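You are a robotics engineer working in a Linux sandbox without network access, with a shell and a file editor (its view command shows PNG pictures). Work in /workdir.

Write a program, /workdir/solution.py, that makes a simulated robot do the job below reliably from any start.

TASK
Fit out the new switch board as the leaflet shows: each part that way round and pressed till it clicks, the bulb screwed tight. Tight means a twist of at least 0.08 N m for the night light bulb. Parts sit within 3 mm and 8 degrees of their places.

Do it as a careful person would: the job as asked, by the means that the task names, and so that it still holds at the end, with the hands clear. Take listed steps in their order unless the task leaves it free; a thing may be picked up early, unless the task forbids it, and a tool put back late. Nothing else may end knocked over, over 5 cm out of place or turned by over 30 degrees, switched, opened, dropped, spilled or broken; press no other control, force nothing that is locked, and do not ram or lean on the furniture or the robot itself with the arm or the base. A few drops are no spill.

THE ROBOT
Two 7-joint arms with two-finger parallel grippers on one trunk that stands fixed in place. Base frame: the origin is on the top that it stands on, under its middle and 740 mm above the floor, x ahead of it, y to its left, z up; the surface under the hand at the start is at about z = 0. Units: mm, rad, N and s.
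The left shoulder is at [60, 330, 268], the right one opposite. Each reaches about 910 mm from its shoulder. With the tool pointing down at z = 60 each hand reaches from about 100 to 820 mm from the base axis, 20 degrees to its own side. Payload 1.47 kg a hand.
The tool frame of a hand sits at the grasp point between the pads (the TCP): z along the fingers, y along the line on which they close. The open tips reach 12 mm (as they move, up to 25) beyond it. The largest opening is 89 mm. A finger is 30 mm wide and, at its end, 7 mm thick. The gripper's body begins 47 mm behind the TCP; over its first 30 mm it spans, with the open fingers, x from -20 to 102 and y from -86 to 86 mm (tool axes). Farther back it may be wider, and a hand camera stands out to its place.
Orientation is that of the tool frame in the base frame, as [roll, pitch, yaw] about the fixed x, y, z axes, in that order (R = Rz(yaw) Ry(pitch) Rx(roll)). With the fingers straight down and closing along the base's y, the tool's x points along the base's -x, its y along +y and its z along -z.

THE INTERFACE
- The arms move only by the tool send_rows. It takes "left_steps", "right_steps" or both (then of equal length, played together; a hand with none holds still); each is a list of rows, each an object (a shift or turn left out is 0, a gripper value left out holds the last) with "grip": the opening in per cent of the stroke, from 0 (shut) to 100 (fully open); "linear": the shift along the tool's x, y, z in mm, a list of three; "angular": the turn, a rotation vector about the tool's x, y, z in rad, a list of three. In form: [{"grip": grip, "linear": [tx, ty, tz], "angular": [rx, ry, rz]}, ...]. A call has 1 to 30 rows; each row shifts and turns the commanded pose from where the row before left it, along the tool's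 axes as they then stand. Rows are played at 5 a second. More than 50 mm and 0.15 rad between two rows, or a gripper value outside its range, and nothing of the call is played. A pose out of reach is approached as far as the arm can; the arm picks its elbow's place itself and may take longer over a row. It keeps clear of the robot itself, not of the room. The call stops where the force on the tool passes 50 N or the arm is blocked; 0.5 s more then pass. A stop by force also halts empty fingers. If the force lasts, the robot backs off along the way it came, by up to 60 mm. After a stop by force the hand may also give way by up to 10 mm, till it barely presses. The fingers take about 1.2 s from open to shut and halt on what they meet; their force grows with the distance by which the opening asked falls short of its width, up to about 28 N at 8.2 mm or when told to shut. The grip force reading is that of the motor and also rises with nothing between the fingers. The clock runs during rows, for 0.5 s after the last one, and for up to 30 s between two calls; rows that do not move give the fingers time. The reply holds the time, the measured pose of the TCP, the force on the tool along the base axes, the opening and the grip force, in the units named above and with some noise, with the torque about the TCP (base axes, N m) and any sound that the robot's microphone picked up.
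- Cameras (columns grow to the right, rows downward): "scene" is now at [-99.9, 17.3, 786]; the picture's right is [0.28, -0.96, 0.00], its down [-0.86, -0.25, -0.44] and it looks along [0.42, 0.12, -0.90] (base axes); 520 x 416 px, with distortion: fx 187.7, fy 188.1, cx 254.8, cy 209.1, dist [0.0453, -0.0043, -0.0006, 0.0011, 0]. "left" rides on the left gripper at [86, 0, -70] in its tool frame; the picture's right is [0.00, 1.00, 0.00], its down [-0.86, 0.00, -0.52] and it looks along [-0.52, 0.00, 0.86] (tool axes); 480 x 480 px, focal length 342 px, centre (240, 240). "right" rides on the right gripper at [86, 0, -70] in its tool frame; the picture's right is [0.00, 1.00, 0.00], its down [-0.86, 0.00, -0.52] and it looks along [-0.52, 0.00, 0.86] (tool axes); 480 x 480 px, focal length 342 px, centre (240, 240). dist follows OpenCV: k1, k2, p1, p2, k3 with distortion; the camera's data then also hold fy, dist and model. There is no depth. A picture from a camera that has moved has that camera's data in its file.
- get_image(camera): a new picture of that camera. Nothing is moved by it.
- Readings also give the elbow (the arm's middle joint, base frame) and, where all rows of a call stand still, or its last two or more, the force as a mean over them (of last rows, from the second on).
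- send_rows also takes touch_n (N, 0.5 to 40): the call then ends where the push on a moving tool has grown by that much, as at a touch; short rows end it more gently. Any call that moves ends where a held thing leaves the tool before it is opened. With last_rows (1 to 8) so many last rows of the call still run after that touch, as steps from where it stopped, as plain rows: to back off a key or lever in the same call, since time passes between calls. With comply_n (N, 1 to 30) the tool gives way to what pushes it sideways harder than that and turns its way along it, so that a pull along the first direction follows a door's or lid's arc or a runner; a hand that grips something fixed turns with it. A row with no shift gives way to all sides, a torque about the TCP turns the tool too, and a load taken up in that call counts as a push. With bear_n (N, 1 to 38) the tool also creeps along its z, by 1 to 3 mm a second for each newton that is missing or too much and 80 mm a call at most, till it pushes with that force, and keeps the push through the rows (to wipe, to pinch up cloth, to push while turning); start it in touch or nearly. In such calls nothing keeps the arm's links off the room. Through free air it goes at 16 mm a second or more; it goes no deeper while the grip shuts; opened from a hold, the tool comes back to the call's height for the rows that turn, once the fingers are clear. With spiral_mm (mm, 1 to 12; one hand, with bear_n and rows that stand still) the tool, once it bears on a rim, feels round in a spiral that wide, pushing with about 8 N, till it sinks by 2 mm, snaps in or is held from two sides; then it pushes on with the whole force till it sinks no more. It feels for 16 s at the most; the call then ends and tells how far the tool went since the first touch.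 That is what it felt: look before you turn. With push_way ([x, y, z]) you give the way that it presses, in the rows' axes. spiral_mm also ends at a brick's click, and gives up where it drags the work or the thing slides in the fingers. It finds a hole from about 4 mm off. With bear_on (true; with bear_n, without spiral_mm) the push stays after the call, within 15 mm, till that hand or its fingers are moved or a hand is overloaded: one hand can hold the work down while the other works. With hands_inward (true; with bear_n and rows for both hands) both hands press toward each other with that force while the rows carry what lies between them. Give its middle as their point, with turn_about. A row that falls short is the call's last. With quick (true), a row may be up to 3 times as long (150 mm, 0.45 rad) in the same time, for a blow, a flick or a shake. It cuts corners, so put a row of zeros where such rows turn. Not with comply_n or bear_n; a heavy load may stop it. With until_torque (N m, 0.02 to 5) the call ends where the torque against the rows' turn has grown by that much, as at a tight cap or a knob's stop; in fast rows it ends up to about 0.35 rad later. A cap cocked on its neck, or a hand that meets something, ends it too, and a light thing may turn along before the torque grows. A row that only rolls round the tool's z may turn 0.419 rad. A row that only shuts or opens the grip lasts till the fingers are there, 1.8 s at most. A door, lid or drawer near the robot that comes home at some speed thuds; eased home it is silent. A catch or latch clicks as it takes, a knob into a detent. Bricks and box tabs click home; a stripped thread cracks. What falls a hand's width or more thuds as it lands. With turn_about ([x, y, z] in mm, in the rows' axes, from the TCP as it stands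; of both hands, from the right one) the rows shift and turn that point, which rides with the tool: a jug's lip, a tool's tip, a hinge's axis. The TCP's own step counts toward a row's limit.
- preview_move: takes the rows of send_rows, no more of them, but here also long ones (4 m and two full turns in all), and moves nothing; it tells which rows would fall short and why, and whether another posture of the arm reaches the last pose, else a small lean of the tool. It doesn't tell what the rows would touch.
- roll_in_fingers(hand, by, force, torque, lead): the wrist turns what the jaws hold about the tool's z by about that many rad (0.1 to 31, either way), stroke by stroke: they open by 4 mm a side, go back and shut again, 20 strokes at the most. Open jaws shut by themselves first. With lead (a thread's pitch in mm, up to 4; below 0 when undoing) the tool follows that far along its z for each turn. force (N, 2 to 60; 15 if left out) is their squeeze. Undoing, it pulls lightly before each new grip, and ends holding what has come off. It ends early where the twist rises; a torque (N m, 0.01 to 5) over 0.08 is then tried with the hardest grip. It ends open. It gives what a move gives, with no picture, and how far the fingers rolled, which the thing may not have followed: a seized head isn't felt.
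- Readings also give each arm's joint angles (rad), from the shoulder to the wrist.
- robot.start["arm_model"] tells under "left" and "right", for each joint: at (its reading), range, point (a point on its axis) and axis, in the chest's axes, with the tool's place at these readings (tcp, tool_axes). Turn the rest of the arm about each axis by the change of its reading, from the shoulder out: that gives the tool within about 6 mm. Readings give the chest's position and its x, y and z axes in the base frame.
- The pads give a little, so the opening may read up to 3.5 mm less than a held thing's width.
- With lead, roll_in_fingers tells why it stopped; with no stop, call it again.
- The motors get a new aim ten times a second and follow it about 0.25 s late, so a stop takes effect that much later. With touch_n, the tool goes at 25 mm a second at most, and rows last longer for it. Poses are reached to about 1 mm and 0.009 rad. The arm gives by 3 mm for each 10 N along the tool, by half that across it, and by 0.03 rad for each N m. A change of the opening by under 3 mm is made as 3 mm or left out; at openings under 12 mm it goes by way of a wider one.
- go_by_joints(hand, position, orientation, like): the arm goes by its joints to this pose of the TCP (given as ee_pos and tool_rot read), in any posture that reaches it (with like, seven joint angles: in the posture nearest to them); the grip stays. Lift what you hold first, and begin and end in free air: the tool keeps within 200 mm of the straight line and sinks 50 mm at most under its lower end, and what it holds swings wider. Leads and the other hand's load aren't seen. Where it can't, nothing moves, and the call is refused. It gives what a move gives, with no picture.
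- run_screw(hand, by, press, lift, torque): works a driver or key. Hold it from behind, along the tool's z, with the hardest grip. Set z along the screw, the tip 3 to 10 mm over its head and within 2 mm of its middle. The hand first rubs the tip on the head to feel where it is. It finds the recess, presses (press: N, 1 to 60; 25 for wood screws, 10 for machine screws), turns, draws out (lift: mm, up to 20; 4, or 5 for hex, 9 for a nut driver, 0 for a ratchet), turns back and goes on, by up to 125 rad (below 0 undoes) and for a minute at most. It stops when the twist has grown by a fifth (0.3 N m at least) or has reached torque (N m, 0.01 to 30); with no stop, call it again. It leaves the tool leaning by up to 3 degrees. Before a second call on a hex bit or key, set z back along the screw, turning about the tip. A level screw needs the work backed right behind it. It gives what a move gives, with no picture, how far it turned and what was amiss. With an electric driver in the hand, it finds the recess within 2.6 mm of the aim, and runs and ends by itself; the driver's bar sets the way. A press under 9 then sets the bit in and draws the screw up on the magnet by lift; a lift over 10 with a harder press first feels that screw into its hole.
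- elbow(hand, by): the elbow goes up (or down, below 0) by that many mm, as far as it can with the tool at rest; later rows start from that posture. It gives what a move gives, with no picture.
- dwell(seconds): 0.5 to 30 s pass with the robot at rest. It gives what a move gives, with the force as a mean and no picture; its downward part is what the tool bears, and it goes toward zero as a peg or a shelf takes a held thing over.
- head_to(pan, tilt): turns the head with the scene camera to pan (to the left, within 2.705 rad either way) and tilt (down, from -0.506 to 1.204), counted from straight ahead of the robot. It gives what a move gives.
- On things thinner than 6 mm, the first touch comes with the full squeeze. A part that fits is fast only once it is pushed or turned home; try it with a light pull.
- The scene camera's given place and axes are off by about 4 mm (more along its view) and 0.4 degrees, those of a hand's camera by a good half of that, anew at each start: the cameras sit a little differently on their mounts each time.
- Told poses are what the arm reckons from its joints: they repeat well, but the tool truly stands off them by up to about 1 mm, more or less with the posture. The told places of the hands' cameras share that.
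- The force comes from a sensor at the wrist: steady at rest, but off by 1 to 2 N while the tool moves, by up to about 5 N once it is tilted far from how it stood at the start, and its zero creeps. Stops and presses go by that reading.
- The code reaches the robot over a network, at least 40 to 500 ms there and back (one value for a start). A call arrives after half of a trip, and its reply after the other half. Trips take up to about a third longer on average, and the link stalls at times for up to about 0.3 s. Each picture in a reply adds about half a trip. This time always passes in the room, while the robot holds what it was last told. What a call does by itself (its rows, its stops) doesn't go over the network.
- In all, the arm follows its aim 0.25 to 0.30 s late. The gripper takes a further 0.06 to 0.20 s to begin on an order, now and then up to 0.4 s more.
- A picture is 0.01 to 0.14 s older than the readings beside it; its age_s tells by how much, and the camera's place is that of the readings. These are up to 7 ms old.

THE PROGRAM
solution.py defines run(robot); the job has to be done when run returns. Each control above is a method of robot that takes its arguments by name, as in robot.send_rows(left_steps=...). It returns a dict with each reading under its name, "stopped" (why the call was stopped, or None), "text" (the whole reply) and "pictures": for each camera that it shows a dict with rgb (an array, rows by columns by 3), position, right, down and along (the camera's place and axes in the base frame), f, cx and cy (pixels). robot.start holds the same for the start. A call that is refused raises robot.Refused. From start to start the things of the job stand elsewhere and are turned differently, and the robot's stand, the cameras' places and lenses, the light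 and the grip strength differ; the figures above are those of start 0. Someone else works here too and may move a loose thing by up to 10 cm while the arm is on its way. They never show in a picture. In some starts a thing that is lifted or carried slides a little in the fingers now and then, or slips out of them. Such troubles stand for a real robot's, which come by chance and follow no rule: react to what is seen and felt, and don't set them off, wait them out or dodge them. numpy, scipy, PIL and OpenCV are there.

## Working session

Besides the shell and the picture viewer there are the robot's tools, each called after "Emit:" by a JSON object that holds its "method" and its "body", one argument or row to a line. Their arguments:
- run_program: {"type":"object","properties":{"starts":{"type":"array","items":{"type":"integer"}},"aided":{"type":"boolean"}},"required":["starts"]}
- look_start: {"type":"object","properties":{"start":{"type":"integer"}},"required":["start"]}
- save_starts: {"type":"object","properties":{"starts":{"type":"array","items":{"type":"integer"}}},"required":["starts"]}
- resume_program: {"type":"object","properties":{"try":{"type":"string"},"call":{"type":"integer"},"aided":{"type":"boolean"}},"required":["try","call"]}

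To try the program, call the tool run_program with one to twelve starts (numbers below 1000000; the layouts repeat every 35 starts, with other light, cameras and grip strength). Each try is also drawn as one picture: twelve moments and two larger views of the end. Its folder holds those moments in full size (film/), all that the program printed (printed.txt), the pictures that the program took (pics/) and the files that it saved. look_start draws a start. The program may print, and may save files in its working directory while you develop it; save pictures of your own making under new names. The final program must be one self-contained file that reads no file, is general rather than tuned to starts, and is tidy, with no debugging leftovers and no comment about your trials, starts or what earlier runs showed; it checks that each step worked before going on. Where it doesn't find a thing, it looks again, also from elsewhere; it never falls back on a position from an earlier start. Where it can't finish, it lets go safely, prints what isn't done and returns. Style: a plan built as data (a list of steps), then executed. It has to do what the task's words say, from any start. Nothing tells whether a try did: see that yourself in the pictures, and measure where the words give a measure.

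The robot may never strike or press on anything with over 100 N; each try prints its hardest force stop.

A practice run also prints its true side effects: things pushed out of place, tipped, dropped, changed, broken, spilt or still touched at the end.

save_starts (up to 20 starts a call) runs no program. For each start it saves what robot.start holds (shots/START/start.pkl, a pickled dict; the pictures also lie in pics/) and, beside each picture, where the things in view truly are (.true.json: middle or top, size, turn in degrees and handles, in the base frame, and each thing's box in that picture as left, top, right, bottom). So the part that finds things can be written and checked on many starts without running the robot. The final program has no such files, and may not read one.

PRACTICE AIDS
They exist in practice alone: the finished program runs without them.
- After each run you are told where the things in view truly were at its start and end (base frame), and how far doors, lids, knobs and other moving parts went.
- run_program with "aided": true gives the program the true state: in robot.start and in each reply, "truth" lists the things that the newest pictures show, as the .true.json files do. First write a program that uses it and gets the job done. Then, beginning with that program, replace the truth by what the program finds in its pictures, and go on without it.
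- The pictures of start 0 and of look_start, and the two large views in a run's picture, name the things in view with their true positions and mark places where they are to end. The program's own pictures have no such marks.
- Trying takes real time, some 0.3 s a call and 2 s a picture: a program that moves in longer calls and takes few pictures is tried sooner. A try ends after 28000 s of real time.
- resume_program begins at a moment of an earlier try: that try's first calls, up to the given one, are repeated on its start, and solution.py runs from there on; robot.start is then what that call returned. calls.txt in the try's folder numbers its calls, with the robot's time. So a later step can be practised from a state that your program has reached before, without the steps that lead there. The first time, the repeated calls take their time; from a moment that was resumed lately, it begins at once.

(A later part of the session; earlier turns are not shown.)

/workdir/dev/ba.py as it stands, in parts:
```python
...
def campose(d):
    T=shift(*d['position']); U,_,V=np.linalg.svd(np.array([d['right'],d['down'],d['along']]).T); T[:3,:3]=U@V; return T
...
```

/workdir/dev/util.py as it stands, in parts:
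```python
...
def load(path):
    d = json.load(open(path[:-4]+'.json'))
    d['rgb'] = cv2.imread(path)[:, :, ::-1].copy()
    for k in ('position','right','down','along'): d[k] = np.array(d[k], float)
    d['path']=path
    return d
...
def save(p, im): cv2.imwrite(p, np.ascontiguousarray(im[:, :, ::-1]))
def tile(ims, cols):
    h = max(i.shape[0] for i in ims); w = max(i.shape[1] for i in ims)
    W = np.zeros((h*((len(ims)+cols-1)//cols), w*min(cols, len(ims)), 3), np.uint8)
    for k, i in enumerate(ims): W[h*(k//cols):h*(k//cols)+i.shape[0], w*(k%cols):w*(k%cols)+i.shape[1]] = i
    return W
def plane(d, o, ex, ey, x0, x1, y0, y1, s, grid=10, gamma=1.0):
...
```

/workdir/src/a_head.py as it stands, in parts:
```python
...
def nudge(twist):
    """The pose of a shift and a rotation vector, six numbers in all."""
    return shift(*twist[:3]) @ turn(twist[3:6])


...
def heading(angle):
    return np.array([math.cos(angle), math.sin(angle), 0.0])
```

View /workdir/v/a.png

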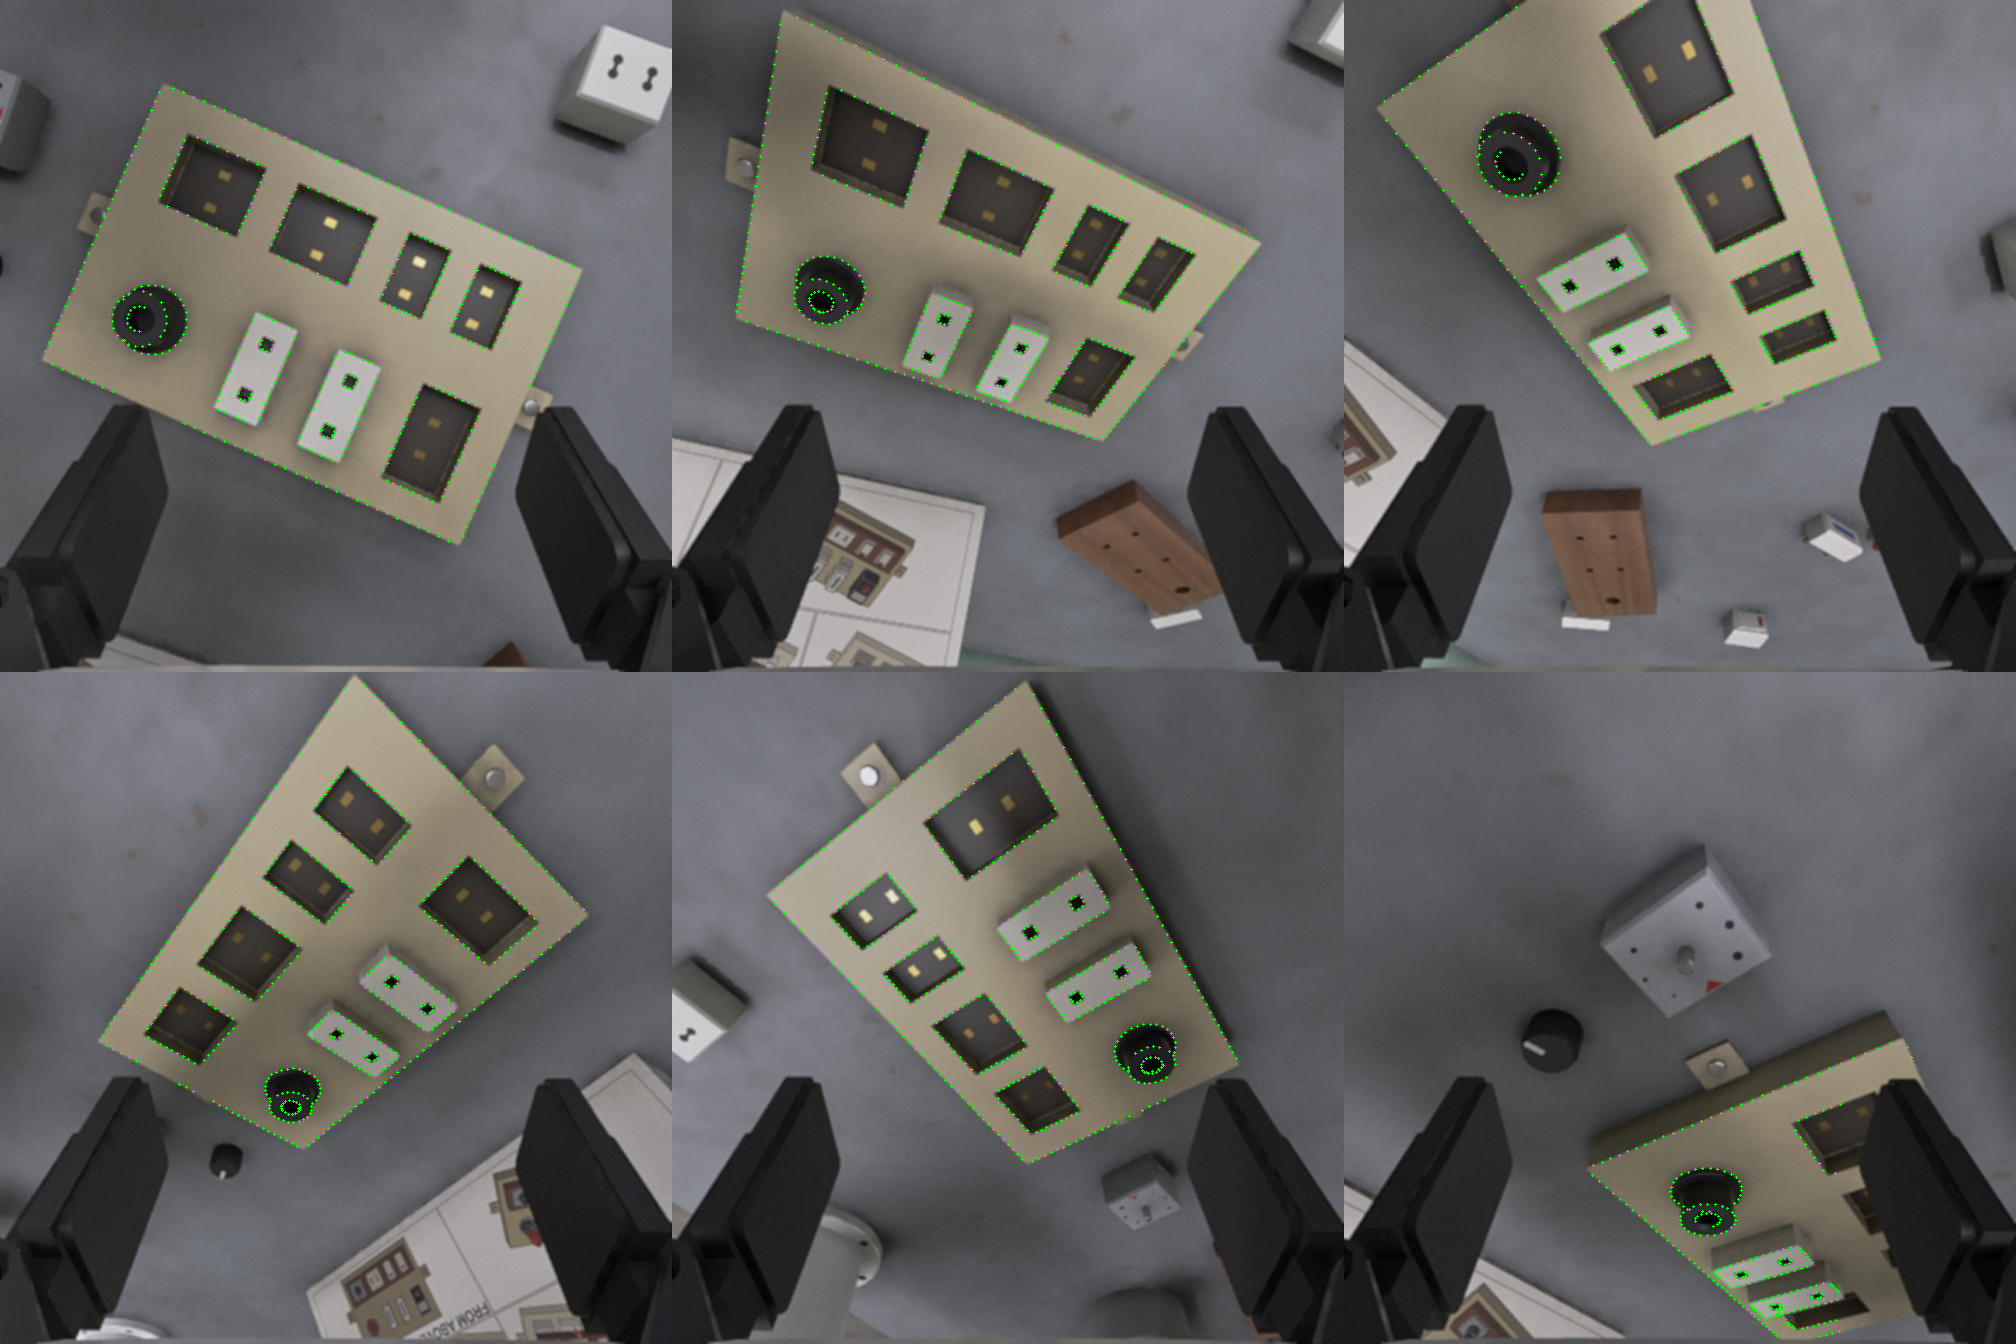

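```bash
cd /workdir/dev; cat > t4.py <<'EOF'
from ba import *
def L(n):
    d=load(f'../runs/005_start0/pics/{n:03d}_left.png'); T=campose(d)@nudge([-1.15,2.3,-2.3,-.0037,-.0031,-.0046])
    d['position']=T[:3,3]; d['right'],d['down'],d['along']=T[:3,:3].T; return d
def v(n,c,yaw,z,g=.8):
    a=np.radians(yaw); return plane(L(n),[*c,z],heading(a),heading(a+np.pi/2),-35,35,-30,30,7,grid=5,gamma=g)
ims=[v(22,(405,500),24-90,33,.6),v(37,(603,409),157-90,19),v(37,(603,409),157-90,10),v(51,(433,589),84-90,23),v(66,(316,396),49,30),v(80,(574,459),66-90,12),v(109,(205,65),-40,30),v(122,(274,20),156,17,.6)]
def f(n,c,yaw,off,z,g=.8):
    a=np.radians(yaw); return plane(L(n),np.array([*c,z])+heading(a)*off,heading(a+np.pi/2),[0,0,1],-35,35,-30,30,7,grid=5,gamma=g)
ims+=[f(87,(603,409),157,17,10),f(39,(775,397),176,14,12),f(51,(405,500),24,13,17,.6),f(116,(205,65),50,0,30)]
save('../v/a.png',tile(ims,4))
EOF
python3 t4.py
```

```text
(no output)
```

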